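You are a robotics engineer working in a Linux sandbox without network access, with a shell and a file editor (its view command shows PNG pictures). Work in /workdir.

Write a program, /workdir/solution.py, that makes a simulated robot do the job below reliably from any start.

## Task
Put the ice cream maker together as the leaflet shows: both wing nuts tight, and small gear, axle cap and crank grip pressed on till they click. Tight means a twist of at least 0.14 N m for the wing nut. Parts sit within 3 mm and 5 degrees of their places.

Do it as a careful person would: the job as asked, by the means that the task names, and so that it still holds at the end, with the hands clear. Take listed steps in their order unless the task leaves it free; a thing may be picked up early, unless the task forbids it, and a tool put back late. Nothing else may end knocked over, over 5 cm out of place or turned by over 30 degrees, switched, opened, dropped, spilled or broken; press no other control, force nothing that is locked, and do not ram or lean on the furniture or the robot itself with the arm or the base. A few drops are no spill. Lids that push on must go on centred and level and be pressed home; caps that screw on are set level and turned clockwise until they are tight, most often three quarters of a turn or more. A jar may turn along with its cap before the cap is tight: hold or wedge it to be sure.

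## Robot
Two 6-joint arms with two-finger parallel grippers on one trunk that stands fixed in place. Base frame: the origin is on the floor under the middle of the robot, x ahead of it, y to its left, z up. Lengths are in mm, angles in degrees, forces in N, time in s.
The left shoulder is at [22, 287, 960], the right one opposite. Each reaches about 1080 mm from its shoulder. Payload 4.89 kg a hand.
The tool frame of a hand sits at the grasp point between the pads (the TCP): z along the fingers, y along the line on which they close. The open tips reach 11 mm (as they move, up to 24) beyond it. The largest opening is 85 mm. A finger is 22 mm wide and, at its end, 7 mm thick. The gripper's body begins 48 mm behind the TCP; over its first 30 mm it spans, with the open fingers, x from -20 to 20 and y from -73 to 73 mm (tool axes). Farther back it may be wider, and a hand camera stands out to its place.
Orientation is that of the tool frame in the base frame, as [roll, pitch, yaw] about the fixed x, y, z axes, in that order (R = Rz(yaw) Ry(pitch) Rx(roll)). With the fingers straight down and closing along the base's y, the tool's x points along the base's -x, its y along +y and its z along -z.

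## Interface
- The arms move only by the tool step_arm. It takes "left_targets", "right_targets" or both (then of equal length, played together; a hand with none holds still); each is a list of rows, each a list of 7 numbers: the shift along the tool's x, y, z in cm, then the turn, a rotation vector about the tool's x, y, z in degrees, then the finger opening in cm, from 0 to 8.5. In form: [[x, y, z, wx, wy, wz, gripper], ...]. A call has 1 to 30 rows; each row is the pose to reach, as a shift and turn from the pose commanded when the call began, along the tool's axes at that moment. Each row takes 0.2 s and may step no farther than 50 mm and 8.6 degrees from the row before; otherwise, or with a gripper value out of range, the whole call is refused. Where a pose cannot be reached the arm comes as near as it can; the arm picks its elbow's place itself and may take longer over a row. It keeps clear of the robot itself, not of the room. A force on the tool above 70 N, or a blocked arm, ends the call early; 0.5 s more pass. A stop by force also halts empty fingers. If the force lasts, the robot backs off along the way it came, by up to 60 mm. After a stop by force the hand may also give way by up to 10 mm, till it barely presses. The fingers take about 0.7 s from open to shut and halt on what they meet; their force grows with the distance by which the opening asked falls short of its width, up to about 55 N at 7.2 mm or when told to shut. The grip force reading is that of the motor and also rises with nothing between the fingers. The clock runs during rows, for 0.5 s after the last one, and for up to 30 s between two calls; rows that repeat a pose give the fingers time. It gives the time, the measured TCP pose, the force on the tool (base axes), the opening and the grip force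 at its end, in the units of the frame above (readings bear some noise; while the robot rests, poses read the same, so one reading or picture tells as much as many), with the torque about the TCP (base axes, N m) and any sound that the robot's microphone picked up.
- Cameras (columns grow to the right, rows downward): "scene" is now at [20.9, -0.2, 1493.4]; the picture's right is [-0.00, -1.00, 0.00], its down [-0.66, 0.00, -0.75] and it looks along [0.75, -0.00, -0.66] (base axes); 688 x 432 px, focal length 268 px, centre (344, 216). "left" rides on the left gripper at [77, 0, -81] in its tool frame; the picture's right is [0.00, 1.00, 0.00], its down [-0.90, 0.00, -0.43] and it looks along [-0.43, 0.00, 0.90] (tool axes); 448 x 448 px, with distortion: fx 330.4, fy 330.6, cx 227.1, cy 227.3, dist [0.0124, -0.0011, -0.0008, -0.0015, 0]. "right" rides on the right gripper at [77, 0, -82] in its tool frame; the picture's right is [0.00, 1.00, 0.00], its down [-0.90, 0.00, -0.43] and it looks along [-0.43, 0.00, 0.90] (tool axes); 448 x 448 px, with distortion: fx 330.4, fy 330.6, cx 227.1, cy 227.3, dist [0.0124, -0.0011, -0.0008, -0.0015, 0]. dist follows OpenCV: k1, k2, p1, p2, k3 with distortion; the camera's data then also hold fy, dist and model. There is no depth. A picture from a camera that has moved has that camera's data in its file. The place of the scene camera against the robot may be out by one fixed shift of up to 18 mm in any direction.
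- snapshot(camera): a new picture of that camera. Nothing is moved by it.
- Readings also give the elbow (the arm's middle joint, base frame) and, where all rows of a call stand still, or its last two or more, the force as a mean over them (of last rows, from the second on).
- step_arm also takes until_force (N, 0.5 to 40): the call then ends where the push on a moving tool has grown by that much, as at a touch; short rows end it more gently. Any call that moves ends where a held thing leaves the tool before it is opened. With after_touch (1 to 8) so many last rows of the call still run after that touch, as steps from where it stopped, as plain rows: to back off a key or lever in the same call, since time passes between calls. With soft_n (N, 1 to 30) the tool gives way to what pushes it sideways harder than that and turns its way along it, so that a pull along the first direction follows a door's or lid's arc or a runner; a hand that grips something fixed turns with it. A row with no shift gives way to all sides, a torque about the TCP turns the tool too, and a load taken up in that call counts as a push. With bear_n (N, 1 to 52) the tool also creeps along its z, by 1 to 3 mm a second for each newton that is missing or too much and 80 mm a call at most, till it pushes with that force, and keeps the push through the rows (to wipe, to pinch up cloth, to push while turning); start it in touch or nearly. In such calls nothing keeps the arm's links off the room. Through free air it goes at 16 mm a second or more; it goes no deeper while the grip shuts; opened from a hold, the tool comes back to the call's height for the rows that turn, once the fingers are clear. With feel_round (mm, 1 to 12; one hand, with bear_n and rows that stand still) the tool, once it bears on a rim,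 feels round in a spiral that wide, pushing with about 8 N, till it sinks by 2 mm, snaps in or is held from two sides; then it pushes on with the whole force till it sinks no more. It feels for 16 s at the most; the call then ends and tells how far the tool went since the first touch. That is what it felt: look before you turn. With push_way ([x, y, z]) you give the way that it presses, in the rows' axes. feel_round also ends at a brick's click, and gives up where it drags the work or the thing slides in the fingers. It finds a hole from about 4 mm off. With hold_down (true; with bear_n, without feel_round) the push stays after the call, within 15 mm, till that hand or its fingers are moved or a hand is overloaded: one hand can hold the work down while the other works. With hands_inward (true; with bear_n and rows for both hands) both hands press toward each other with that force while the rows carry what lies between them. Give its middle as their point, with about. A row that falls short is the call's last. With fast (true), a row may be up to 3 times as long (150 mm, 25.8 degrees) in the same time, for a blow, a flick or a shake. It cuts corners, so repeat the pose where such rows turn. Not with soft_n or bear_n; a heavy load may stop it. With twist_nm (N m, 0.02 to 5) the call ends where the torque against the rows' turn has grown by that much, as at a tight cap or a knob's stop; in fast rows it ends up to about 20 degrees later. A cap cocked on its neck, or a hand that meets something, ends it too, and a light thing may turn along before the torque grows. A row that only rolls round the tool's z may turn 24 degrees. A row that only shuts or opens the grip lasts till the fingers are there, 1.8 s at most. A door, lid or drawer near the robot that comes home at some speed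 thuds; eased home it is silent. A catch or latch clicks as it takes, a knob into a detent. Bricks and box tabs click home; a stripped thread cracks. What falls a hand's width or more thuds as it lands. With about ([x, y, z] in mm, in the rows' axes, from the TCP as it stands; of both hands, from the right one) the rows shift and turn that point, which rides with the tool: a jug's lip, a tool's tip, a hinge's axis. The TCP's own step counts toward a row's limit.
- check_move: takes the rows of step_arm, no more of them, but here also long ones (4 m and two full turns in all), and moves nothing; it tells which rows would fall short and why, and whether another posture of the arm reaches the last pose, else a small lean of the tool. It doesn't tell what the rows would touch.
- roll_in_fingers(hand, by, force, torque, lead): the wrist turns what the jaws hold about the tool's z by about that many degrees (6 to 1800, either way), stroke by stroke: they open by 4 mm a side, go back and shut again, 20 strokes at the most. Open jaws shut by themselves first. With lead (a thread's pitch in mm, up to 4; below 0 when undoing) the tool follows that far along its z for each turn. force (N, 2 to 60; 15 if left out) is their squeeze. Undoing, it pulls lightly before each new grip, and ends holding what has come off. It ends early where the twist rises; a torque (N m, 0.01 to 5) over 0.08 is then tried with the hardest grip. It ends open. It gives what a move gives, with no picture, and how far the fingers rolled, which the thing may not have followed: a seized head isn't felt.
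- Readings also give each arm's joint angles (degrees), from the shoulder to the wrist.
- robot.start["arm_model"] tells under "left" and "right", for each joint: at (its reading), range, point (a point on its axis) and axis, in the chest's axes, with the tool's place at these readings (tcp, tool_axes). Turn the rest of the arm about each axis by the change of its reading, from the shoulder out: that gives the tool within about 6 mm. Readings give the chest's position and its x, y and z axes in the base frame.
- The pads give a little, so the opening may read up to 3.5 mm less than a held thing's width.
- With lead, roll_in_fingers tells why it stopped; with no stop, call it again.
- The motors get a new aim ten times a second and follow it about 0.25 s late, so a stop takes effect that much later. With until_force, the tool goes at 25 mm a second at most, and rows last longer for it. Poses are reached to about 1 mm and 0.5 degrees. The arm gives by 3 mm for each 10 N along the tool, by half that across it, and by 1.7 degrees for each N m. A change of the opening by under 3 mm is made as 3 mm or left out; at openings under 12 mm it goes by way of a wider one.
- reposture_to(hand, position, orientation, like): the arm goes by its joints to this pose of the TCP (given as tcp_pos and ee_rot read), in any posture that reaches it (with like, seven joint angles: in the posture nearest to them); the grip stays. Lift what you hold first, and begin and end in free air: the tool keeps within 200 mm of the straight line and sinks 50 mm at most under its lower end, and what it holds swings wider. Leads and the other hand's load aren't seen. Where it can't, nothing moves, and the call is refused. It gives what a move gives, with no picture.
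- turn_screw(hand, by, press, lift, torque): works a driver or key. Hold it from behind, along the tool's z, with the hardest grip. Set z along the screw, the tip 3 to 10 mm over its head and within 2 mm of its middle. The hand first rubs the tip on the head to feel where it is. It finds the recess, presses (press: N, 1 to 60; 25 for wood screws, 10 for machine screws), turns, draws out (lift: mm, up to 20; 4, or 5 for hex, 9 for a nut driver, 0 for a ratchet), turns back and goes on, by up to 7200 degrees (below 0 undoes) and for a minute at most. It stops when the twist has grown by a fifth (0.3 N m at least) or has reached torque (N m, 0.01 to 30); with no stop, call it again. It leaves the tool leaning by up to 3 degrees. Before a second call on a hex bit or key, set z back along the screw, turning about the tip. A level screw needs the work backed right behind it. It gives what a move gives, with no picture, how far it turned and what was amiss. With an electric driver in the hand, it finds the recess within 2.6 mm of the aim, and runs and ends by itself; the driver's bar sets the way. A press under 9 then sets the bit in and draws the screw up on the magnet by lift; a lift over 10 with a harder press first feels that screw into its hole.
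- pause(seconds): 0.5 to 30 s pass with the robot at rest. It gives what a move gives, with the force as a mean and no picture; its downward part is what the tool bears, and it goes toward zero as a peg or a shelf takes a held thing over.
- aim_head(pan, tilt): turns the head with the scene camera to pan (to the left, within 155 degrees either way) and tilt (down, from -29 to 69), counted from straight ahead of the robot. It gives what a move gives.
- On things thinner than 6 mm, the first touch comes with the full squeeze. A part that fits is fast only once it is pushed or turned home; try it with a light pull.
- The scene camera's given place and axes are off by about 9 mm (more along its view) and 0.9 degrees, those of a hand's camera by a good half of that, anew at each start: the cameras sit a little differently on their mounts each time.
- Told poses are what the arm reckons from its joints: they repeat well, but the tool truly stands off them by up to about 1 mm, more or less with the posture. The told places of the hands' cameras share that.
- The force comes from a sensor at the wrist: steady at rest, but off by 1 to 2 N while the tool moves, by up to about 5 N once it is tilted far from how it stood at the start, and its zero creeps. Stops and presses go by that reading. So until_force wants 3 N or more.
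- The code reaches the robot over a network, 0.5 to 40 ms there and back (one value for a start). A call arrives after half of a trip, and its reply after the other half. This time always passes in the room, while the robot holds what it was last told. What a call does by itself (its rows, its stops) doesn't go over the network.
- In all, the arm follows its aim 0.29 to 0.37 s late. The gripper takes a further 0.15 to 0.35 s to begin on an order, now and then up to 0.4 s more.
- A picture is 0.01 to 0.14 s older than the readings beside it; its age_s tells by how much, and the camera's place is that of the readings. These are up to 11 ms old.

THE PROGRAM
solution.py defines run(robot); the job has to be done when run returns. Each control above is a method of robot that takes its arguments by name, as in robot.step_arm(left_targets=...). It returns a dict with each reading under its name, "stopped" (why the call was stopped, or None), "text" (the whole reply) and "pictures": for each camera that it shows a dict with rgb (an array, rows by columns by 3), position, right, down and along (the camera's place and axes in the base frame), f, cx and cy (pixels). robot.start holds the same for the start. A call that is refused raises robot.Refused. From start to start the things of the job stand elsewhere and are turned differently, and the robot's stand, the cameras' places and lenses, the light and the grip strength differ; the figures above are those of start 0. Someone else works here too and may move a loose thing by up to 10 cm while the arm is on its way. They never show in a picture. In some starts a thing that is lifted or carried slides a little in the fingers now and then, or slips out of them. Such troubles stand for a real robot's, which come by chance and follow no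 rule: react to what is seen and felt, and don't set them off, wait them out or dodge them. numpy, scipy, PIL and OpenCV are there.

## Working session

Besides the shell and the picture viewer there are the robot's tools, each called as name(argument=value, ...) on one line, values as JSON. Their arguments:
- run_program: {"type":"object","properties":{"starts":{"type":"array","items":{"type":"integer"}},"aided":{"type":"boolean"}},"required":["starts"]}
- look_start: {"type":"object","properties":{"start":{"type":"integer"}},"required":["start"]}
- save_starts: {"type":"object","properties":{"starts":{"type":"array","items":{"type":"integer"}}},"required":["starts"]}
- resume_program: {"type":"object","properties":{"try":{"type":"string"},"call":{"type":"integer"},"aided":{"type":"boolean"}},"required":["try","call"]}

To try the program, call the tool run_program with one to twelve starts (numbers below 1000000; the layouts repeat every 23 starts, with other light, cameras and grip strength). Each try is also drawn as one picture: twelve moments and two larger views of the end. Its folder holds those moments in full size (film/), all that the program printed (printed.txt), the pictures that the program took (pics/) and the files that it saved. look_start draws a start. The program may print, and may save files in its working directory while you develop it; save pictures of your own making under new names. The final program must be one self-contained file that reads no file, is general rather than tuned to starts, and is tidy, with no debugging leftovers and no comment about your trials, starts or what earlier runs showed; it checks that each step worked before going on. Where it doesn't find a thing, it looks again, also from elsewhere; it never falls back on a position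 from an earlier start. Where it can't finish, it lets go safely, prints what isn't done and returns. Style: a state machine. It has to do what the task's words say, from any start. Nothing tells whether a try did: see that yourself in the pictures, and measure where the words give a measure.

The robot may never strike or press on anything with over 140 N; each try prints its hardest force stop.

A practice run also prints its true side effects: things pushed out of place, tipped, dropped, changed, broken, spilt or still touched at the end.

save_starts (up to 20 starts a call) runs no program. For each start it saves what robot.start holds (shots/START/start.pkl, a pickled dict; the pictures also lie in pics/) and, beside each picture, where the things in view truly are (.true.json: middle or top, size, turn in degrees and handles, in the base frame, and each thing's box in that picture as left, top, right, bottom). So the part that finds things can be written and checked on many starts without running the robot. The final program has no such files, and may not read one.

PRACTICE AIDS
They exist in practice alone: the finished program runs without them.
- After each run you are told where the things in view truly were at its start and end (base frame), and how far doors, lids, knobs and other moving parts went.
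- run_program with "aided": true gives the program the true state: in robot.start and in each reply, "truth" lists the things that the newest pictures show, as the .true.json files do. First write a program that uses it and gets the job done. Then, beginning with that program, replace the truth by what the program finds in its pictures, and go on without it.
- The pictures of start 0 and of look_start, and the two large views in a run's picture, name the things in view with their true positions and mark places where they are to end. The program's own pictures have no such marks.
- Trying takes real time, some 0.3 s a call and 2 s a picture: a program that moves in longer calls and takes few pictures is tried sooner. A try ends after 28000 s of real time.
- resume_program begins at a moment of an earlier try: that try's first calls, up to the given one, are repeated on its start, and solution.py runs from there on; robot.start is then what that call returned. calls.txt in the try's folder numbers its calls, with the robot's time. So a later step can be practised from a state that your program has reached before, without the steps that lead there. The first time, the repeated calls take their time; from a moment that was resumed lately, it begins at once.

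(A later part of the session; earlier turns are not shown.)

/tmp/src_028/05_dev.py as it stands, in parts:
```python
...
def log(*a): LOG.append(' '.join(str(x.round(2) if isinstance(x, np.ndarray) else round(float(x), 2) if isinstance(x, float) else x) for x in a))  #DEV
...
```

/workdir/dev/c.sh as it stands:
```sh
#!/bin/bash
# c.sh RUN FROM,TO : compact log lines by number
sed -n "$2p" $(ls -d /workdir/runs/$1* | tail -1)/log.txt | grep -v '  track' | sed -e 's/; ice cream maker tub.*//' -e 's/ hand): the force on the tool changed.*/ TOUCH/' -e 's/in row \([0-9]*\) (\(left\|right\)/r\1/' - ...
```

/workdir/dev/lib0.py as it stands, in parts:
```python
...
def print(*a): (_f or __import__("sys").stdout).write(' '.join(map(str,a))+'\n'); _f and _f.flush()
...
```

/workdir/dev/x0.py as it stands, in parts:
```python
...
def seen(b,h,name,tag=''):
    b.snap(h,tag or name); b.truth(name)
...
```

run_program(starts=[177,178,179,180,181,182,183,184,185,186,187,188], aided=true)

```text
start 177: the program ran to its end; ended at 1030 s after 485 calls; force stops 0; side effects: none; picture: runs/029_start177/film.png
truly, at the start (base frame, mm): cream can middle [926.0, 116.0, 798.0], turned 75.0 degrees; dasher middle [725.0, 120.0, 820.0], turned -90.0 degrees; can cover middle [898.0, 232.0, 770.0], turned 96.0 degrees; gear bridge middle [863.0, -388.0, 783.0], turned 129.0 degrees; flanged bush middle [792.0, 217.0, 767.0], turned -180.0 degrees; wheel spacer middle [878.0, 313.0, 763.0], turned 66.0 degrees; crank wheel middle [764.0, -200.0, 774.0], turned 163.0 degrees; wing nut middle [760.0, 89.0, 766.0], turned 76.0 degrees; wing nut middle [648.0, 341.0, 766.0], turned -179.0 degrees; small gear middle [784.0, -418.0, 764.0], turned -26.0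 degrees; axle cap middle [680.0, -335.0, 767.0], turned -90.0 degrees; crank grip middle [727.0, -340.0, 770.0], turned -124.0 degrees; ice cream maker work board middle [790.0, -50.0, 774.0], turned -90.0 degrees; ice cream maker tub middle [840.0, -50.0, 824.0], turned -90.0 degrees
truly, at the end (base frame, mm): cream can middle [840.0, -48.0, 810.0], turned 70.0 degrees; dasher middle [840.0, -48.0, 835.0], turned 89.0 degrees; can cover middle [840.0, -48.0, 854.0], turned 127.0 degrees; gear bridge middle [861.0, -49.0, 886.0], turned -92.0 degrees; flanged bush middle [840.0, -48.0, 876.0], turned -71.0 degrees; wheel spacer middle [896.0, -50.0, 880.0], turned 116.0 degrees; crank wheel middle [896.0, -51.0, 900.0], turned -92.0 degrees; wing nut middle [838.0, -122.0, 885.0], turned -116.0 degrees; wing nut middle [842.0, 25.0, 885.0], turned -13.0 degrees; small gear middle [840.0, -48.0, 890.0], turned -20.0 degrees; crank grip middle [927.0, -52.0, 913.0], turned -66.0 degrees
truly, parts that move: kitchen scale tare button slides from 0 (shut) to 2 (open) mm: -0 at the start, -0 to -0 on the way, -0 at the end
The left wing nut is tight: 0.25 N m.
Setback (right wing nut): the part is not in the hand
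The right wing nut is tight: 0.26 N m.
The ice cream maker is put together.

start 178: the program ran to its end; ended at 1089 s after 507 calls; force stops 0; side effects: none; picture: runs/029_start178/film.png
truly, at the start (base frame, mm): cream can middle [833.0, 86.0, 798.0], turned 54.0 degrees; dasher middle [725.0, 70.0, 820.0], turned -90.0 degrees; can cover middle [842.0, 227.0, 770.0], turned -6.0 degrees; gear bridge middle [928.0, -392.0, 781.0], turned -108.0 degrees; flanged bush middle [747.0, 335.0, 758.0], turned -24.0 degrees; wheel spacer middle [801.0, 307.0, 763.0], turned -173.0 degrees; crank wheel middle [697.0, -211.0, 774.0], turned 178.0 degrees; wing nut middle [954.0, 203.0, 757.0], turned 61.0 degrees; wing nut middle [661.0, 220.0, 766.0], turned -95.0 degrees; small gear middle [781.0, -432.0, 764.0], turned 49.0 degrees; axle cap middle [670.0, -374.0, 767.0], turned -41.0 degrees; crank grip middle [680.0, -458.0, 770.0], turned 31.0 degrees; ice cream maker work board middle [790.0, -100.0, 774.0], turned -90.0 degrees; ice cream maker tub middle [840.0, -100.0, 824.0], turned -90.0 degrees
truly, at the end (base frame, mm): cream can middle [840.0, -100.0, 810.0], turned 43.0 degrees; dasher middle [841.0, -100.0, 835.0], turned 90.0 degrees; can cover middle [841.0, -100.0, 854.0], turned 73.0 degrees; gear bridge middle [862.0, -101.0, 886.0], turned -91.0 degrees; flanged bush middle [841.0, -100.0, 876.0], turned 51.0 degrees; wheel spacer middle [897.0, -101.0, 880.0], turned -92.0 degrees; crank wheel middle [897.0, -101.0, 900.0], turned -92.0 degrees; wing nut middle [840.0, -173.0, 885.0], turned 82.0 degrees; wing nut middle [841.0, -26.0, 885.0], turned -38.0 degrees; small gear middle [841.0, -100.0, 890.0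], turned 54.0 degrees; crank grip middle [928.0, -102.0, 913.0], turned 122.0 degrees
Setback (can cover): the part is not in the hand
The left wing nut is tight: 0.22 N m.
Setback (right wing nut): the part has slipped out of the hand
The right wing nut is tight: 0.21 N m.
The ice cream maker is put together.

start 179: the program ran to its end; ended at 1015 s after 476 calls; force stops 0; side effects: none; picture: runs/029_start179/film.png
truly, at the start (base frame, mm): cream can middle [854.0, 265.0, 798.0], turned 12.0 degrees; dasher middle [725.0, 270.0, 820.0], turned -90.0 degrees; can cover middle [896.0, 487.0, 770.0], turned -48.0 degrees; gear bridge middle [890.0, -191.0, 783.0], turned -35.0 degrees; flanged bush middle [737.0, 502.0, 767.0], turned -64.0 degrees; wheel spacer middle [738.0, 416.0, 763.0], turned 159.0 degrees; crank wheel middle [681.0, 14.0, 774.0], turned 147.0 degrees; wing nut middle [678.0, 242.0, 766.0], turned -59.0 degrees; wing nut middle [642.0, 285.0, 768.0], turned -180.0 degrees; small gear middle [743.0, -277.0, 764.0], turned -148.0 degrees; axle cap middle [662.0, -94.0, 767.0], turned 45.0 degrees; crank grip middle [788.0, -43.0, 770.0], turned -43.0 degrees
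truly, at the end (base frame, mm): cream can middle [839.0, 99.0, 810.0], turned 49.0 degrees; dasher middle [839.0, 98.0, 835.0], turned 89.0 degrees; can cover middle [839.0, 99.0, 854.0], turned -51.0 degrees; gear bridge middle [861.0, 98.0, 886.0], turned -90.0 degrees; flanged bush middle [840.0, 98.0, 876.0], turned -59.0 degrees; crank wheel middle [896.0, 98.0, 900.0], turned -89.0 degrees; wing nut middle [840.0, 172.0, 885.0], turned -97.0 degrees; wing nut middle [839.0, 25.0, 885.0], turned 79.0 degrees; small gear middle [839.0, 98.0, 890.0], turned 89.0 degrees; axle cap middle [896.0, 97.0, 904.0], turned 39.0 degrees; crank grip middle [927.0, 98.0, 913.0], turned 117.0 degrees
truly, parts that move: kitchen scale tare button slides from 0 (shut) to 2 (open) mm: -0 at the start, -0 to -0 on the way, -0 at the end
The left wing nut is tight: 0.23 N m.
The right wing nut is tight: 0.26 N m.
The ice cream maker is put together.

start 180: the program ran to its end; ended at 1047 s after 509 calls; force stops 0; side effects: none; picture: runs/029_start180/film.png
truly, at the start (base frame, mm): cream can middle [841.0, 171.0, 798.0], turned 7.0 degrees; dasher middle [725.0, 170.0, 820.0], turned -90.0 degrees; can cover middle [794.0, 397.0, 770.0], turned 106.0 degrees; gear bridge middle [867.0, -204.0, 786.0], turned -110.0 degrees; flanged bush middle [873.0, 274.0, 767.0], turned 81.0 degrees; wheel spacer middle [713.0, 395.0, 763.0], turned -3.0 degrees; crank wheel middle [682.0, -222.0, 774.0], turned -40.0 degrees; wing nut middle [688.0, 303.0, 766.0], turned -8.0 degrees; wing nut middle [658.0, 399.0, 766.0], turned -132.0 degrees; small gear middle [812.0, -346.0, 764.0], turned -169.0 degrees; axle cap middle [668.0, -317.0, 767.0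], turned -145.0 degrees; crank grip middle [726.0, -110.0, 770.0], turned -90.0 degrees; ice cream maker work board middle [790.0, 0.0, 774.0], turned -90.0 degrees; ice cream maker tub middle [840.0, 0.0, 824.0], turned -90.0 degrees
truly, at the end (base frame, mm): cream can middle [839.0, -1.0, 810.0], turned 42.0 degrees; dasher middle [839.0, -2.0, 835.0], turned 89.0 degrees; can cover middle [839.0, -2.0, 854.0], turned -158.0 degrees; gear bridge middle [860.0, -2.0, 886.0], turned -91.0 degrees; flanged bush middle [839.0, -2.0, 876.0], turned 179.0 degrees; wheel spacer middle [896.0, -3.0, 880.0], turned 118.0 degrees; crank wheel middle [895.0, -3.0, 900.0], turned -90.0 degrees; wing nut middle [841.0, 72.0, 885.0], turned -98.0 degrees; wing nut middle [838.0, -75.0, 885.0], turned 50.0 degrees; small gear middle [839.0, -2.0, 890.0], turned 89.0 degrees; axle cap middle [896.0, -3.0, 904.0], turned 63.0 degrees; crank grip middle [926.0, -3.0, 913.0], turned -112.0 degrees
truly, parts that move: kitchen scale tare button slides from 0 (shut) to 2 (open) mm: -0 at the start, -0 to -0 on the way, -0 at the end
Setback (can cover): the part is not in the hand
Setback (gear bridge): the part is out of place
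The left wing nut is tight: 0.23 N m.
The right wing nut is tight: 0.21 N m.
The ice cream maker is put together.

start 181: the program ran to its end; ended at 955 s after 452 calls; force stops 0; side effects: none; picture: runs/029_start181/film.png
truly, at the start (base frame, mm): cream can middle [923.0, 104.0, 798.0], turned 169.0 degrees; dasher middle [725.0, 120.0, 820.0], turned -90.0 degrees; can cover middle [869.0, 349.0, 770.0], turned -81.0 degrees; gear bridge middle [859.0, -270.0, 783.0], turned 93.0 degrees; flanged bush middle [744.0, 216.0, 767.0], turned 51.0 degrees; wheel spacer middle [739.0, 329.0, 763.0], turned -22.0 degrees; crank wheel middle [687.0, -225.0, 774.0], turned 106.0 degrees; wing nut middle [856.0, 194.0, 766.0], turned 84.0 degrees; wing nut middle [671.0, 282.0, 766.0], turned -56.0 degrees; small gear middle [831.0, -412.0, 764.0], turned 36.0 degrees; axle cap middle [680.0, -335.0, 767.0], turned -90.0 degrees; crank grip middle [685.0, -393.0, 770.0], turned 93.0 degrees; ice cream maker tub middle [840.0, -50.0, 824.0], turned -90.0 degrees; ice cream maker work board middle [790.0, -50.0, 774.0], turned -90.0 degrees
truly, at the end (base frame, mm): cream can middle [840.0, -50.0, 810.0], turned 154.0 degrees; dasher middle [841.0, -50.0, 835.0], turned 88.0 degrees; can cover middle [841.0, -50.0, 854.0], turned -28.0 degrees; gear bridge middle [862.0, -51.0, 886.0], turned -92.0 degrees; flanged bush middle [841.0, -50.0, 876.0], turned 156.0 degrees; wheel spacer middle [897.0, -52.0, 880.0], turned 87.0 degrees; crank wheel middle [897.0, -52.0, 900.0], turned -92.0 degrees; wing nut middle [838.0, -124.0, 885.0], turned -96.0 degrees; wing nut middle [842.0, 23.0, 885.0], turned -128.0 degrees; small gear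 middle [841.0, -50.0, 890.0], turned 52.0 degrees; crank grip middle [928.0, -53.0, 913.0], turned 122.0 degrees
The left wing nut is tight: 0.23 N m.
The right wing nut is tight: 0.21 N m.
The ice cream maker is put together.

start 182: the program ran to its end; ended at 1111 s after 523 calls; force stops 0; side effects: none; picture: runs/029_start182/film.png
truly, at the start (base frame, mm): cream can middle [886.0, 168.0, 798.0], turned 109.0 degrees; dasher middle [775.0, 170.0, 820.0], turned -90.0 degrees; can cover middle [890.0, 307.0, 770.0], turned 75.0 degrees; gear bridge middle [944.0, -264.0, 785.0], turned 112.0 degrees; flanged bush middle [785.0, 307.0, 767.0], turned -54.0 degrees; wheel spacer middle [828.0, 419.0, 763.0], turned -46.0 degrees; crank wheel middle [780.0, -153.0, 774.0], turned -5.0 degrees; wing nut middle [759.0, 236.0, 766.0], turned 28.0 degrees; wing nut middle [696.0, 316.0, 766.0], turned -179.0 degrees; small gear middle [854.0, -364.0, 764.0], turned -158.0 degrees; axle cap middle [719.0, -230.0, 767.0], turned -108.0 degrees; crank grip middle [916.0, -115.0, 770.0], turned -13.0 degrees
truly, at the end (base frame, mm): cream can middle [903.0, 0.0, 810.0], turned 141.0 degrees; dasher middle [904.0, 0.0, 835.0], turned 80.0 degrees; can cover middle [904.0, 0.0, 854.0], turned 133.0 degrees; gear bridge middle [925.0, -3.0, 886.0], turned -99.0 degrees; flanged bush middle [904.0, 0.0, 876.0], turned 43.0 degrees; crank wheel middle [959.0, -8.0, 900.0], turned -96.0 degrees; wing nut middle [914.0, 73.0, 885.0], turned -105.0 degrees; wing nut middle [892.0, -72.0, 885.0], turned -47.0 degrees; small gear middle [904.0, 0.0, 890.0], turned 152.0 degrees; axle cap middle [960.0, -8.0, 904.0], turned 69.0 degrees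; crank grip middle [990.0, -11.0, 913.0], turned -172.0 degrees
The left wing nut is tight: 0.25 N m.
The right wing nut is tight: 0.19 N m.
The ice cream maker is put together.

start 183: the program ran to its end; ended at 1009 s after 484 calls; force stops 0; side effects: none; picture: runs/029_start183/film.png
truly, at the start (base frame, mm): cream can middle [870.0, 270.0, 798.0], turned -90.0 degrees; dasher middle [725.0, 270.0, 820.0], turned -90.0 degrees; can cover middle [865.0, 424.0, 770.0], turned -70.0 degrees; gear bridge middle [802.0, -219.0, 785.0], turned 54.0 degrees; flanged bush middle [760.0, 469.0, 767.0], turned -5.0 degrees; wheel spacer middle [857.0, 507.0, 763.0], turned 82.0 degrees; crank wheel middle [749.0, -51.0, 774.0], turned 2.0 degrees; wing nut middle [699.0, 411.0, 766.0], turned 86.0 degrees; wing nut middle [621.0, 337.0, 756.0], turned -73.0 degrees; small gear middle [744.0, -190.0, 764.0], turned -89.0 degrees; axle cap middle [668.0, -158.0, 767.0], turned -157.0 degrees; crank grip middle [731.0, 26.0, 770.0], turned -158.0 degrees; ice cream maker work board middle [790.0, 100.0, 774.0], turned -90.0 degrees; ice cream maker tub middle [840.0, 100.0, 824.0], turned -90.0 degrees
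truly, at the end (base frame, mm): cream can middle [841.0, 101.0, 810.0], turned -75.0 degrees; dasher middle [842.0, 102.0, 835.0], turned 89.0 degrees; can cover middle [842.0, 102.0, 854.0], turned -67.0 degrees; gear bridge middle [863.0, 102.0, 886.0], turned -91.0 degrees; flanged bush middle [842.0, 102.0, 876.0], turned -9.0 degrees; crank wheel middle [898.0, 101.0, 900.0], turned -91.0 degrees; wing nut middle [843.0, 175.0, 885.0], turned 51.0 degrees; wing nut middle [840.0, 28.0, 885.0], turned -97.0 degrees; small gear middle [842.0, 102.0, 890.0], turned -91.0 degrees; axle cap middle [899.0, 101.0, 904.0], turned -154.0 degrees; crank grip middle [929.0, 101.0, 913.0], turned -138.0 degrees
truly, parts that move: kitchen scale tare button slides from 0 (shut) to 2 (open) mm: -0 at the start, -0 to -0 on the way, -0 at the end; white tart box right side turns from 90 (shut) to 0 (open) degrees: 0 at the start, 0 to 0 on the way, 0 at the end; white tart box right back ear turns from 90 (shut) to 0 (open) degrees: 0 at the start, 0 to 0 on the way, 0 at the end; white tart box right front ear turns from 90 (shut) to 0 (open) degrees: -0 at the start, -0 to -0 on the way, -0 at the end
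The left wing nut is tight: 0.23 N m.
The right wing nut is tight: 0.22 N m.
Setback (crank grip): the fingers met something
The ice cream maker is put together.

start 184: the program ran to its end; ended at 989 s after 465 calls; force stops 0; side effects: none; picture: runs/029_start184/film.png
truly, at the start (base frame, mm): cream can middle [835.0, 101.0, 798.0], turned 164.0 degrees; dasher middle [725.0, 120.0, 820.0], turned -90.0 degrees; can cover middle [903.0, 271.0, 770.0], turned 144.0 degrees; gear bridge middle [934.0, -296.0, 781.0], turned -104.0 degrees; flanged bush middle [807.0, 339.0, 767.0], turned -130.0 degrees; wheel spacer middle [760.0, 231.0, 763.0], turned -123.0 degrees; crank wheel middle [730.0, -208.0, 774.0], turned 116.0 degrees; wing nut middle [671.0, 358.0, 766.0], turned 107.0 degrees; small gear middle [776.0, -403.0, 764.0], turned -1.0 degrees; axle cap middle [676.0, -308.0, 767.0], turned -26.0 degrees; crank grip middle [729.0, -387.0, 770.0], turned -90.0 degrees; ice cream maker work board middle [790.0, -50.0, 774.0], turned -90.0 degrees; ice cream maker tub middle [840.0, -50.0, 824.0], turned -90.0 degrees
truly, at the end (base frame, mm): cream can middle [842.0, -52.0, 810.0], turned -160.0 degrees; can cover middle [842.0, -52.0, 854.0], turned 172.0 degrees; gear bridge middle [864.0, -53.0, 886.0], turned -91.0 degrees; wheel spacer middle [899.0, -53.0, 880.0], turned -127.0 degrees; crank wheel middle [899.0, -53.0, 900.0], turned -91.0 degrees; small gear middle [842.0, -52.0, 890.0], turned 17.0 degrees; crank grip middle [930.0, -53.0, 913.0], turned -64.0 degrees
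truly, parts that move: salad spinner crank turns from 0 (shut) to 360 (open) degrees: 0 at the start, 0 to 0 on the way, 0 at the end
The left wing nut is tight: 0.26 N m.
The right wing nut is tight: 0.27 N m.
The ice cream maker is put together.

start 185: the program ran to its end; ended at 1045 s after 507 calls; force stops 0; side effects: none; picture: runs/029_start185/film.png
truly, at the start (base frame, mm): cream can middle [811.0, 177.0, 798.0], turned 73.0 degrees; dasher middle [725.0, 170.0, 820.0], turned -90.0 degrees; can cover middle [718.0, 411.0, 770.0], turned 102.0 degrees; gear bridge middle [890.0, -309.0, 782.0], turned -33.0 degrees; wheel spacer middle [742.0, 280.0, 763.0], turned -176.0 degrees; crank wheel middle [690.0, -46.0, 774.0], turned 83.0 degrees; wing nut middle [693.0, 73.0, 766.0], turned -154.0 degrees; wing nut middle [651.0, 323.0, 766.0], turned -54.0 degrees; small gear middle [745.0, -290.0, 764.0], turned -90.0 degrees; axle cap middle [680.0, -285.0, 767.0], turned -90.0 degrees; crank grip middle [734.0, -227.0, 770.0], turned -55.0 degrees; ice cream maker tub middle [840.0, 0.0, 824.0], turned -90.0 degrees; ice cream maker work board middle [790.0, 0.0, 774.0], turned -90.0 degrees
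truly, at the end (base frame, mm): cream can middle [839.0, 0.0, 810.0], turned 123.0 degrees; dasher middle [840.0, 1.0, 835.0], turned 89.0 degrees; can cover middle [840.0, 0.0, 854.0], turned -175.0 degrees; gear bridge middle [861.0, 0.0, 886.0], turned -91.0 degrees; flanged bush middle [840.0, 1.0, 876.0], turned 83.0 degrees; wheel spacer middle [896.0, 0.0, 880.0], turned -24.0 degrees; crank wheel middle [896.0, -1.0, 900.0], turned -91.0 degrees; wing nut middle [841.0, 73.0, 885.0], turned 49.0 degrees; wing nut middle [839.0, -74.0, 885.0], turned 52.0 degrees; small gear middle [840.0, 1.0, 890.0], turned 161.0 degrees; axle cap middle [897.0, -1.0, 904.0], turned 83.0 degrees; crank grip middle [927.0, -1.0, 913.0], turned -122.0 degrees
truly, parts that move: kitchen scale tare button slides from 0 (shut) to 2 (open) mm: -0 at the start, -0 to -0 on the way, -0 at the end
Setback (can cover): the part is not in the hand
The left wing nut is tight: 0.31 N m.
The right wing nut is tight: 0.22 N m.
The ice cream maker is put together.

start 186: the program ran to its end; ended at 1127 s after 517 calls; force stops 0; side effects: none; picture: runs/029_start186/film.png
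truly, at the start (base frame, mm): cream can middle [920.0, 70.0, 798.0], turned -90.0 degrees; dasher middle [775.0, 70.0, 820.0], turned -90.0 degrees; can cover middle [920.0, 190.0, 770.0], turned -90.0 degrees; gear bridge middle [931.0, -355.0, 786.0], turned 103.0 degrees; flanged bush middle [897.0, 278.0, 767.0], turned -171.0 degrees; wheel spacer middle [800.0, 315.0, 763.0], turned 24.0 degrees; crank wheel middle [765.0, -280.0, 774.0], turned -90.0 degrees; wing nut middle [730.0, 109.0, 766.0], turned -151.0 degrees; wing nut middle [664.0, 291.0, 756.0], turned 34.0 degrees; small gear middle [812.0, -361.0, 764.0], turned -62.0 degrees; axle cap middle [730.0, -385.0, 767.0], turned -90.0 degrees; crank grip middle [760.0, -455.0, 777.0], turned -90.0 degrees
truly, at the end (base frame, mm): cream can middle [891.0, -101.0, 810.0], turned -63.0 degrees; dasher middle [891.0, -101.0, 835.0], turned -89.0 degrees; can cover middle [892.0, -100.0, 854.0], turned -51.0 degrees; gear bridge middle [912.0, -101.0, 886.0], turned -89.0 degrees; flanged bush middle [891.0, -100.0, 876.0], turned -111.0 degrees; wheel spacer middle [947.0, -100.0, 880.0], turned 101.0 degrees; crank wheel middle [947.0, -100.0, 900.0], turned -89.0 degrees; wing nut middle [890.0, -27.0, 885.0], turned -38.0 degrees; wing nut middle [891.0, -174.0, 885.0], turned -128.0 degrees; small gear middle [891.0, -101.0, 890.0], turned -161.0 degrees; crank grip middle [978.0, -100.0, 913.0], turned 163.0 degrees
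truly, parts that move: kitchen scale tare button slides from 0 (shut) to 2 (open) mm: -0 at the start, -0 to -0 on the way, -0 at the end
The left wing nut is tight: 0.23 N m.
The right wing nut is tight: 0.26 N m.
The ice cream maker is put together.

start 187: the program ran to its end; ended at 1239 s after 559 calls; force stops 0; side effects: none; picture: runs/029_start187/film.png
truly, at the start (base frame, mm): cream can middle [920.0, 120.0, 798.0], turned -90.0 degrees; dasher middle [775.0, 120.0, 820.0], turned -90.0 degrees; can cover middle [920.0, 240.0, 770.0], turned -90.0 degrees; gear bridge middle [947.0, -343.0, 782.0], turned -152.0 degrees; flanged bush middle [812.0, 394.0, 761.0], turned 2.0 degrees; crank wheel middle [751.0, -245.0, 774.0], turned 61.0 degrees; wing nut middle [739.0, 96.0, 766.0], turned -26.0 degrees; wing nut middle [680.0, 163.0, 759.0], turned 117.0 degrees; small gear middle [888.0, -433.0, 764.0], turned -129.0 degrees; axle cap middle [730.0, -335.0, 767.0], turned -90.0 degrees; crank grip middle [764.0, -394.0, 770.0], turned -54.0 degrees
truly, at the end (base frame, mm): cream can middle [890.0, -52.0, 810.0], turned -65.0 degrees; dasher middle [890.0, -52.0, 835.0], turned -92.0 degrees; can cover middle [890.0, -51.0, 854.0], turned -54.0 degrees; gear bridge middle [912.0, -53.0, 886.0], turned -92.0 degrees; flanged bush middle [890.0, -52.0, 876.0], turned -153.0 degrees; wheel spacer middle [947.0, -54.0, 880.0], turned 159.0 degrees; crank wheel middle [947.0, -54.0, 900.0], turned -90.0 degrees; wing nut middle [889.0, -125.0, 885.0], turned 108.0 degrees; wing nut middle [892.0, 22.0, 885.0], turned -80.0 degrees; small gear middle [890.0, -52.0, 890.0], turned -130.0 degrees; crank grip middle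 [978.0, -54.0, 913.0], turned -128.0 degrees
truly, parts that move: kitchen scale tare button slides from 0 (shut) to 2 (open) mm: -0 at the start, -0 to -0 on the way, -0 at the end
Setback (left wing nut): the part has moved
Setback (left wing nut): the part is not where it was
The left wing nut is tight: 0.22 N m.
The right wing nut is tight: 0.26 N m.
The ice cream maker is put together.

start 188: the program ran to its end; ended at 1001 s after 493 calls; force stops 0; side effects: none; picture: runs/029_start188/film.png
truly, at the start (base frame, mm): cream can middle [837.0, 172.0, 798.0], turned 26.0 degrees; dasher middle [725.0, 170.0, 820.0], turned -90.0 degrees; can cover middle [870.0, 290.0, 770.0], turned -90.0 degrees; gear bridge middle [861.0, -230.0, 786.0], turned -90.0 degrees; flanged bush middle [791.0, 411.0, 767.0], turned 78.0 degrees; wheel spacer middle [882.0, 378.0, 763.0], turned 116.0 degrees; crank wheel middle [715.0, -180.0, 774.0], turned -90.0 degrees; wing nut middle [728.0, 88.0, 766.0], turned -145.0 degrees; wing nut middle [644.0, 173.0, 768.0], turned -49.0 degrees; small gear middle [833.0, -382.0, 764.0], turned -162.0 degrees; axle cap middle [680.0, -285.0, 767.0], turned -90.0 degrees; crank grip middle [700.0, -329.0, 770.0], turned 176.0 degrees; ice cream maker work board middle [790.0, 0.0, 774.0], turned -90.0 degrees; ice cream maker tub middle [840.0, 0.0, 824.0], turned -90.0 degrees
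truly, at the end (base frame, mm): cream can middle [840.0, 0.0, 810.0], turned 51.0 degrees; dasher middle [725.0, 182.0, 822.0], turned -90.0 degrees; can cover middle [870.0, 290.0, 770.0], turned -90.0 degrees; gear bridge middle [862.0, -230.0, 786.0], turned -90.0 degrees; flanged bush middle [791.0, 411.0, 767.0], turned 78.0 degrees; wheel spacer middle [882.0, 378.0, 763.0], turned 116.0 degrees; crank wheel middle [715.0, -180.0, 774.0], turned -90.0 degrees; wing nut middle [644.0, 173.0, 768.0], turned -49.0 degrees; small gear middle [833.0, -382.0, 764.0], turned -162.0 degrees; axle cap middle [680.0, -285.0, 767.0], turned -90.0 degrees; crank grip middle [700.0, -324.0, 770.0], turned 98.0 degrees
truly, parts that move: kitchen scale tare button slides from 0 (shut) to 2 (open) mm: -0 at the start, -0 to -0 on the way, -0 at the end; salad spinner crank turns from 0 (shut) to 360 (open) degrees: 0 at the start, 0 to 0 on the way, 0 at the end
Setback (dasher): the part has slipped out of the hand
Setback (dasher): no grasp suits the part
Setback (dasher): no grasp suits the part
Setback (dasher): the part is not where it was
Setback (dasher): something is missing
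Setback (dasher): something is missing
Setback (dasher): something is missing
Setback (dasher): something is missing
Setback (dasher): something is missing
Setback (dasher): something is missing
Setback (dasher): something is missing
Setback (dasher): no grasp suits the part
Setback (dasher): the part is not where it was
Setback (dasher): something is missing
Not done: dasher, can cover, gear bridge, left wing nut, right wing nut, flanged bush, wheel spacer, small gear, crank wheel, axle cap, crank grip.
```

```bash
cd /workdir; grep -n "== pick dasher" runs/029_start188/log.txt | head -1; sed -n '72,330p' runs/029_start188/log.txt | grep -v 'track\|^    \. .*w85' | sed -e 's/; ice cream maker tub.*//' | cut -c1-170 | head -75
```

```text
108:== pick dasher call 69 time 134.1
  push [-1.35 -1.32] foot 17.86
    . 51 [107.3] l n3  p[804.1, 20.5, 863.1] F[0.2, 0.7, 1.4] T[0.04, 0.09, -0.04] w4.1  
held 0.16 slip [-0.48 -0.12  0.  ] moved [0.33 0.33 0.15] [ 0.1   0.19 -0.46] [838.6  -0.9 777.3] tilt 0.3 yaw 60.6 #6
    truth cream can [836.0, -5.0, 817.0] yaw 49.0 tilt 3 z [775.0, 859.0]
machine 0.26 [839.3  -0.4 758.6] tilt 0.0 yaw 0.9 #7
machine 0.26 [839.3  -0.4 758.6] tilt 0.0 yaw 0.9 #8
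    . 53 [109.8] l n10 {'until_force': 4} p[804.6, 22.1, 862.3] F[0.6, 0.0, 0.9] T[-0.06, 0.02, 0.02] w4.1 in row 8 (left hand): the force on the tool changed by as much 
peck 2 off [-0.33  0.56] foot 17.92 gate 20
    . 54 [111.3] l n4 {'until_force': 10} p[804.8, 22.6, 861.9] F[-0.9, 2.0, 6.8] T[-0.29, 0.16, -0.07] w4.1  
  push [-0.45  0.24] foot 17.6
    . 55 [112.4] l n2  p[805.0, 20.3, 866.9] F[0.6, 0.0, -2.3] T[-0.02, 0.12, -0.02] w4.1  
    . 56 [113.8] l n7 {'until_force': 4} p[805.3, 20.3, 862.7] F[0.4, -0.3, 0.1] T[0.0, 0.08, -0.01] w4.1 in row 5 (left hand): the force on the tool changed by as much a
peck 3 off [ 0.36 -0.72] foot 18.18 gate 20
    . 57 [115.5] l n5 {'until_force': 10} p[805.2, 20.9, 862.0] F[-0.3, 1.2, 6.8] T[-0.2, 0.23, -0.09] w4.1  
  push [ 0.13 -0.94] foot 17.64
    . 58 [118.0] l n11 {'until_force': 4} p[806.5, 22.1, 859.6] F[0.4, 1.6, -0.6] T[0.13, 0.02, 0.05] w4.1 in row 10 (left hand): the force on the tool changed by as much
peck 4 off [1.89 1.65] foot 15.07 gate 20
    . 59 [119.2] l n7 {'until_force': 6} p[806.6, 22.5, 859.1] F[0.1, 1.0, -0.2] T[0.08, -0.05, 0.08] w4.1 in row 4 (left hand): the force on the tool changed by as much 
seated 14.64 of 12
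    . 60 [120.7] l n2  p[806.6, 21.6, 859.1] F[0.0, -0.4, -0.2] T[0.04, 0.0, 0.01] w16.0  
    . 61 [122.4] l n5  p[813.9, 36.2, 916.5] F[0.5, -0.2, -0.5] T[0.02, 0.06, -0.02] w16.0  
== check cream can call 61 time 122.4
machine 0.46 [840.3  -0.4 759. ] tilt 0.0 yaw 0.3 #9
check 0.6 off [-1.06  0.84 -0.17] tilt 0.65 yaw 60.77 #10
    truth cream can [840.0, 0.0, 810.0] yaw 51.0 tilt 0 z [771.0, 849.0]
== choose cream can call 65 time 128.1
== look dasher call 65 time 128.1
look 0.67 [724.9 171.1 759.6] tilt 0.6 yaw 0.4 #11
    truth dasher [725.0, 170.0, 820.0] yaw -90.0 tilt 0 z [759.0, 880.0]
== plan dasher call 69 time 134.1
plan [725.  170.4 820.1] tilt 0.6 yaw 0.4 roll -0 1.07 left w 9.6 lean 16.64 to None
== pick dasher call 69 time 134.1
    . 70 [140.2] l n18  p[729.3, 146.5, 944.5] F[0.0, -0.6, -0.3] T[0.09, -0.03, 0.0] w20.0  
    . 71 [141.4] l n3  p[731.2, 147.6, 944.1] F[0.1, -1.1, -0.6] T[0.16, 0.0, 0.0] w20.0  
ready 0.57 of 0.47 [0.5 0.6 0. ] tilt 0.2 yaw 0.0 #12
    truth dasher [725.0, 170.0, 820.0] yaw -90.0 tilt 0 z [759.0, 880.0]
    . 73 [144.8] l n13 {'until_force': 4.5} p[725.6, 164.0, 886.4] F[0.2, -0.5, -0.5] T[0.07, 0.02, 0.01] w20.0  
    . 74 [146.3] l n2  p[725.6, 164.0, 886.5] F[0.1, -0.8, -0.3] T[0.15, -0.07, 0.0] w9.9  
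    . 75 [147.8] l n4 {'until_force': 15} p[725.7, 163.9, 901.0] F[0.1, -0.6, -1.6] T[0.1, 0.01, -0.02] w9.9  
== line_up dasher call 75 time 147.8
    . 76 [149.3] l n4  p[725.9, 163.8, 990.3] F[-0.1, -0.3, -0.9] T[0.06, 0.0, -0.01] w0.0 in row 4 (left hand): the held thing left the tool; the commanded pose is now t
!! TROUBLE Trouble('the part has slipped out of the hand') 
== recover dasher call 76 time 149.3
    . 77 [151.0] l n2  p[726.0, 163.9, 990.3] F[-0.1, -0.8, -1.1] T[0.13, -0.01, -0.02] w20.9  
== choose dasher call 77 time 151.0
== seek dasher call 77 time 151.0
  offer dasher 0.64 0.41 [728. 173. 802.] [724.8 163.5 765.5] tilt 17.9 yaw 180.0 #13
  offer dasher 0.28 0.06 [828. 259. 799.] [835.8 284.3 758.6] tilt 0.0 yaw -2.7 #14
  offer dasher 0.36 0.12 [850. 263. 807.] [833.5 253.5 773.5] tilt 89.3 yaw 153.2 #15
  offer dasher 0.37 0.26 [832.  19. 813.] [827.3  44.3 758.2] tilt 6.7 yaw 88.4 #16
== seek dasher call 84 time 162.6
== survey dasher call 84 time 162.6
board [789.7   0.3 758.4] tilt 0.0 yaw -0.0 leaflet [1024.5   20.5  749.5] tilt 0.0 yaw -15.4 0.44
  offer dasher 0.52 0.52 [1032.   72.  789.] [1082.    94.1  753.2] tilt 89.1 yaw 122.3 #17
  offer dasher 0.55 0.55 [1074.  132.  789.] [1075.7   72.3  753.9] tilt 89.8 yaw 173.7 #18
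  offer dasher 0.39 0.08 [848. 286. 808.] [860.5 287.4 762.2] tilt 23.4 yaw 48.6 #19
  offer dasher 0.5 0.5 [1034.   74.  789.] [1081.2   91.   753.3] tilt 89.2 yaw 127.1 #20
found dasher 0.55 [1091.   130.9  754.2] tilt 89.8 yaw 173.7 roll 88
== choose dasher call 113 time 213.0
== look dasher call 113 time 213.0
look 0.57 [1095.3  144.6  754.6] tilt 90.4 yaw -169.8 #21
    truth dasher [725.0, 182.0, 822.0] yaw -90.0 tilt 18 z [753.0, 891.0]
== plan dasher call 120 time 242.3
plan [1079.6   86.2  754.2] tilt 90.4 yaw -169.8 roll 89 inf left w 9.6 lean 42.37 to None
!! TROUBLE Trouble('no grasp suits the part') 
== recover dasher call 120 time 242.3
== choose dasher call 120 time 242.3
== look dasher call 120 time 242.3
look 0.57 [1072.5   24.7  753.7] tilt 89.6 yaw 168.0 #22
    truth dasher [725.0, 182.0, 822.0] yaw -90.0 tilt 18 z [753.0, 891.0]
== plan dasher call 127 time 257.8
plan [1087.7   83.3  754.2] tilt 89.6 yaw 168.0 roll 80 inf left w 9.6 lean 42.44 to None
!! TROUBLE Trouble('no grasp suits the part') 
== recover dasher call 127 time 257.8
== choose dasher call 127 time 257.8
```

```bash
cd /workdir && n=$(grep -n "== screw right" runs/029_start182/log.txt | head -1 | cut -d: -f1); grep -n "^machine\|screw lean" runs/029_start182/log.txt | sed -n '10,24p' | cut -c1-100;  m=$(grep -n "== check right wing" runs/029_start182/log.txt | tail -1 | cut -d: -f1); T=1 dev/c.sh 029_start182 $((m-22)),$m 140
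```

```text
199:machine 0.5 [891.1  -0.3 758.7] tilt 0.0 yaw 0.1 #29
276:machine 0.36 [891.6  -0.4 758.9] tilt 0.0 yaw -0.6 #38
287:machine 0.42 [891.3  -0.1 758.9] tilt 0.0 yaw -0.3 #40
292:machine 0.41 [891.5   0.2 758.8] tilt 0.0 yaw -0.2 #42
297:screw lean 5.0 loose 10
345:machine 0.47 [891.3   0.6 758.8] tilt 0.0 yaw -0.2 #44
398:machine 0.42 [891.8   0.8 758.7] tilt 0.0 yaw -0.2 #51
413:machine 0.4 [892.3  -0.8 758.8] tilt 0.0 yaw 0.1 #54
426:machine 0.43 [892.4  -1.1 758.9] tilt 0.0 yaw 0.2 #56
431:machine 0.37 [892.6  -0.9 758.9] tilt 0.0 yaw 0.4 #58
436:screw lean 5.0 loose 8.93
487:machine 0.48 [903.7   0.5 759.1] tilt 0.0 yaw -8.7 #60
515:machine 0.5 [903.8   0.1 759.7] tilt 0.0 yaw -8.7 #65
528:machine 0.4 [903.8   0.3 759.1] tilt 0.0 yaw -9.0 #67
555:machine 0.47 [903.8   0.1 758.7] tilt 0.0 yaw -8.7 #72
stroke 8 angle 94.96 twist 0
 . 296 [658.1] r n9 p[891.3,-75.1,903.9] F[-0.5,0.2,0.1] T[-0.05,-0.05,0] w44.4 
 . 297 [666.3] r n20 {twist_nm: 0.1} p[891,-75.9,903.7] F[-0.3,-2.1,0.6] T[-0.42,0.29,0.04] w13.3 
stroke 9 angle 85.29 twist 0
 . 298 [669.3] r n9 p[891.3,-75.4,903.8] F[-0.3,0.6,-0.5] T[-0.08,-0.02,0.01] w44.4 
 . 299 [676.3] r n20 {twist_nm: 0.1} p[891.1,-76.2,903.5] F[0.6,-1.9,1.3] T[-0.3,0.02,0.04] w13.3 
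stroke 10 angle 85.27 twist 0
 . 300 [679.3] r n9 p[891.5,-75,903.9] F[-0.6,0.5,-1.1] T[-0.07,-0.06,-0.02] w44.4 
 . 301 [687.9] r n20 {twist_nm: 0.1} p[891.2,-76.7,903.3] F[1.5,-1.8,0.7] T[-0.45,0.09,0.02] w13.3 
stroke 11 angle 85.09 twist 0
 . 302 [690.8] r n9 p[891.4,-75.3,903.6] F[-0.5,0.4,-0.5] T[-0.05,-0.04,0] w44.4 
 . 303 [699.1] r n20 {twist_nm: 0.1} p[891.3,-76.6,903.6] F[1.7,0.2,-0.5] T[-0.14,0.04,-0.08] w13.3 r20 hand): the torque grew by the amount
 . 304 [700.1] r n2 p[891.2,-76.6,903.6] F[-0.4,0.9,0.3] T[-0.2,-0.15,0.09] w13.3 
 . 305 [701.3] r n2 p[890.7,-76.9,903.7] F[0.5,1,0] T[-0.29,0.07,0.11] w13.3 
 . 306 [702.3] r n2 p[890.7,-76.9,903.7] F[-2.5,0.2,0] T[-0.32,0.08,0.18] w13.3 
 . 307 [703.3] r n2 p[890.7,-76.9,903.7] F[-2.5,0.7,0.5] T[-0.29,0.2,0.2] w13.3 
 . 308 [704.3] r n2 p[890.4,-76.1,903.6] F[-5.2,0.5,0.8] T[-0.29,0.13,0.19] w13.3 
 . 309 [705.3] r n2 p[890.6,-75.1,903.7] F[-3.5,2.7,-0.2] T[-0.25,0.09,0.16] w13.3 
 . 310 [706.3] r n2 p[890.5,-74.9,903.6] F[-2.3,3.6,-0.3] T[-0.14,0.25,0.1] w13.3 
stroke 12 angle 90.88 twist 0.19
 . 311 [708.4] r n2 p[890.4,-75,903.7] F[-0.4,0,-0.3] T[0,-0.02,0.01] w44.4 
 . 312 [709.8] r n4 p[891.3,-76.5,939.1] F[-0.8,0.4,-0.2] T[-0.07,-0.1,-0.01] w44.4 
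== check right wing nut call 312 time 709.8
```

```bash
cd /workdir && n=$(grep -n "out of place" runs/029_start180/log.txt | head -1 | cut -d: -f1); dev/c.sh 029_start180 $((n-32)),$((n+12)) 130; echo ======; n=$(grep -n "met something" runs/029_start183/log.txt | head -1 | cut -d: -f1); dev/c.sh 029_start183 $((n-10)),$((n+2)) 130; python3 - <<'E'
import glob,re
lo=[]
for f in sorted(glob.glob('/workdir/runs/02[7-9]_*/log.txt')):
    L=open(f).read().split('\n')
    for i,l in enumerate(L):
        if l.startswith('  offer'):
            w=l.split(); 
            if float(w[2])>0.64: lo.append((round(float(w[2])-float(w[3]),2),w[1],w[2]))
print(sorted(lo)[:14])
E
```

```text
== plan gear bridge call 118 time 238
plan [ 866.4 -203.8 788.8] tilt 0.6 yaw -19.4 roll -0 1.27 right w 9.4 lean 24.21 to None
== pick gear bridge call 118 time 238
 . 119 [244.1] r n12 p[882.6,-241.6,865.3] F[0.8,1.3,1.2] w20.8 
ready 0.58 of 0.56 [ 0.4 -0.6 -0.2] tilt 0.6 yaw -0.2 #32
 truth gear bridge [867,-204,786] yaw -110 tilt 0 z [767,806]
 . 121 [247.5] r n13 {uf4.5} p[896.1,-221.3,810.5] F[0.6,0.9,1.2] w20.8 
 . 122 [248.9] r n2 p[896.2,-221.2,810.7] F[1.5,1.5,1.1] w10 
 . 123 [250.3] r n4 {uf15} p[896.1,-221.2,824.2] F[0.8,1.1,-0.9] w10 
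== line_up gear bridge call 123 time 250.3
 . 124 [252.1] r n5 p[896,-221.2,944] F[1.3,1.2,-1.1] w10 
 . 125 [254.5] r n9 p[894.9,-5.6,938.7] F[1.8,1.2,-0.3] w10 
held 0.57 slip [ 0.53 -0.27 -0. ] moved [-0.13 0.57 -0.14] [ 0.47 0.26 -0.35] [839.3 0.4 897.2] tilt 0.4 yaw 0.6 #33
 truth gear bridge [861,2,914] yaw -90 tilt 0 z [895,934]
machine 0.42 [838.5 -0.7 759.5] tilt 0 yaw -0.7 #34
== insert gear bridge call 126 time 254.5
 . 127 [255.8] r n2 p[893.3,-7.2,938.7] F[1.3,1.9,-0.5] w10 
 . 128 [257.9] r n16 {uf4} p[894.4,-7.4,927.2] F[1.2,1.6,-0.8] w10 r8 TOUCH
peck 0 off [0.42 0.05] foot 126.05 gate 130
 . 129 [259.1] r n3 {uf10} p[894.8,-7.2,925.8] F[2.4,1.7,1] w10 
 push [0.81 0.44] foot 124.69
 . 130 [260.9] r n14 {uf6} p[894.3,-6.8,920.5] F[1.6,1.6,2] w10 r6 TOUCH
seated 119.72 of 108
 . 131 [262.3] r n2 p[894.3,-8.1,920.5] F[1.4,1.3,1.3] w21.2 
 . 132 [264.1] r n6 p[887.7,-31.2,975.4] F[0.9,1.9,0.9] w21.2 
== check gear bridge call 132 time 264.1
 . 133 [267.7] r n14 p[758.4,64.2,1050.2] F[-1.2,-0.6,0.2] w85.2 
 . 135 [270.6] r n11 p[753.4,-55.7,1050.5] F[-0.1,0.5,0.8] w85.2 
machine 0.35 [839.9 -0.3 759.5] tilt 0 yaw -1 #35
check 0.6 off [-2.64 -0.03 12.71] tilt 8.08 yaw -2.04 #36
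 truth gear bridge [859,2,898] yaw -92 tilt 8 z [866,930]
!! TROUBLE Trouble(the part is out of place) 
== recover gear bridge call 136 time 270.6
== plan gear bridge call 136 time 270.6
plan [858.9 1.7 899.5] tilt 8.1 yaw -2 roll -0 1.31 right w 9.4 lean 24.27 to None
== pick gear bridge call 136 time 270.6
 . 137 [275.8] r n18 p[877.4,-28.9,981.1] F[1,1.2,1.1] w20 
 . 138 [277] r n3 p[882.8,-27.8,975.7] F[1.5,1.3,1] w20 
ready 0.57 of 0.6 [-0.3 -0.9 -0.2] tilt 0.3 yaw -0.1 #37
 truth gear bridge [859,2,898] yaw -92 tilt 8 z [866,930]
 . 140 [280.3] r n13 {uf4.5} p[892,-6.3,921.4] F[0.7,1.1,1.4] w20 
 . 141 [281.8] r n2 p[892,-6.2,921.3] F[0.8,0.9,1.4] w10 
 . 142 [283.2] r n4 {uf15} p[891.6,-6.2,935.5] F[1.3,1.2,-0.9] w10 
== line_up gear bridge call 142 time 283.2
======
== plan crank grip call 431 time 913.7
plan [732.9 21.2 769.1] tilt 83.9 yaw 108.4 roll -12 3.85 right w 22.6 lean 11.94 to None
== pick crank grip call 431 time 913.7
 . 432 [915.4] l n1 p[731.3,-18.3,878.8] F[-0.4,0.4,-1.5] w85.2 
 . 433 [919] l n15 p[559.8,419.4,1029.3] F[0.4,0.1,-0.6] w85.2 
 . 434 [923.2] r n18 p[754,28.1,847.3] F[-0.1,2.4,0.4] w33.1 
ready 0.62 of 0.48 [ 0.1 -0.5 0.2] tilt 0.4 yaw -0 #97
 truth crank grip [733,21,770] yaw -80 tilt 85 z [753,787]
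 . 436 [926] r n13 {uf4.5} p[745.3,24.5,805.3] F[-0.5,1.6,1] w33.1 r11 TOUCH
 . 437 [927.2] r n5 {uf7.5} p[745.5,24.8,804.4] F[-0.3,2.2,1.3] w33.1 r3 TOUCH
!! TROUBLE Trouble(the fingers met something) 
== recover crank grip call 437 time 927.2
 . 438 [929.5] r n5 {uf15} p[753.2,26.7,843.7] F[-0.5,2.1,0.3] w33.1 
[(0.0, 'dasher', '0.65'), (0.0, 'dasher', '0.65'), (0.05, 'nut', '0.7'), (0.08, 'nut', '0.68'), (0.12, 'nut', '0.65'), (0.12, 'spacer', '0.66'), (0.12, 'spacer', '0.67'), (0.17, 'dasher', '0.77'), (0.18, 'can', '0.65'), (0.18, 'can', '0.65'), (0.18, 'can', '0.78'), (0.18, 'can', '0.78'), (0.18, 'spacer', '0.67'), (0.19, 'can', '0.83')]
```

```bash
cd /workdir && python3 - <<'E'
import glob,re
for f in sorted(glob.glob('/workdir/runs/02[7-9]_*/log.txt')):
    L=open(f).read().split('\n'); seen=set()
    for i,l in enumerate(L):
        if l.startswith('  offer'):
            w=l.split(); key=l.split('#')[0]
            if float(w[2])>0.56 and float(w[2])-float(w[3])<0.14 and key not in seen: seen.add(key); print(f[14:26],i,l[2:110])
E
grep -n "^found" runs/029_start18[0-8]/log.txt | awk '{print $2,$3}' | sort -k2 -n | head -8 | tr '\n' ';'
```

```text
028_start139 515 offer nut 0.65 0.53 [854.  54. 891.] [866.1  50.3 769.6] tilt 76.7 yaw -16.7 #88
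028_start164 578 offer bush 0.57 0.56 [ 875. -127.  888.] [ 894.9 -117.7  780.9] tilt 51.2 yaw -144.7 #92
028_start175 515 offer spacer 0.66 0.54 [865. 130. 860.] [872.1 135.2 786.1] tilt 79.7 yaw -38.3 #72
028_start175 516 offer spacer 0.67 0.55 [875. 128. 848.] [865.8 128.6 786.8] tilt 100.0 yaw 142.7 #73
028_start175 517 offer spacer 0.61 0.49 [877. 128. 833.] [868.2 129.  796.9] tilt 100.6 yaw 139.6 #74
029_start178 391 offer nut 0.68 0.6 [828. -23. 888.] [829.2 -26.8 764.5] tilt 71.6 yaw 28.3 #61
029_start187 387 offer nut 0.7 0.65 [879.  20. 884.] [894.1  23.  777.6] tilt 80.4 yaw 4.0 #54
029_start187 388 offer nut 0.6 0.58 [895.  10. 891.] [907.5  12.  789.4] tilt 120.9 yaw -76.6 #55
029_start188 212 offer dasher 0.65 0.65 [1040.   93.  789.] [1086.8  105.3  752. ] tilt 87.9 yaw 110.7 #25
029_start188 417 offer dasher 0.58 0.45 [ 972. -152.  789.] [ 971.3 -145.1  753.9] tilt 89.9 yaw 80.5 #58
dasher 0.55;dasher 0.58;nut 0.61;can 0.63;dasher 0.65;dasher 0.66;can 0.67;dasher 0.67;
```

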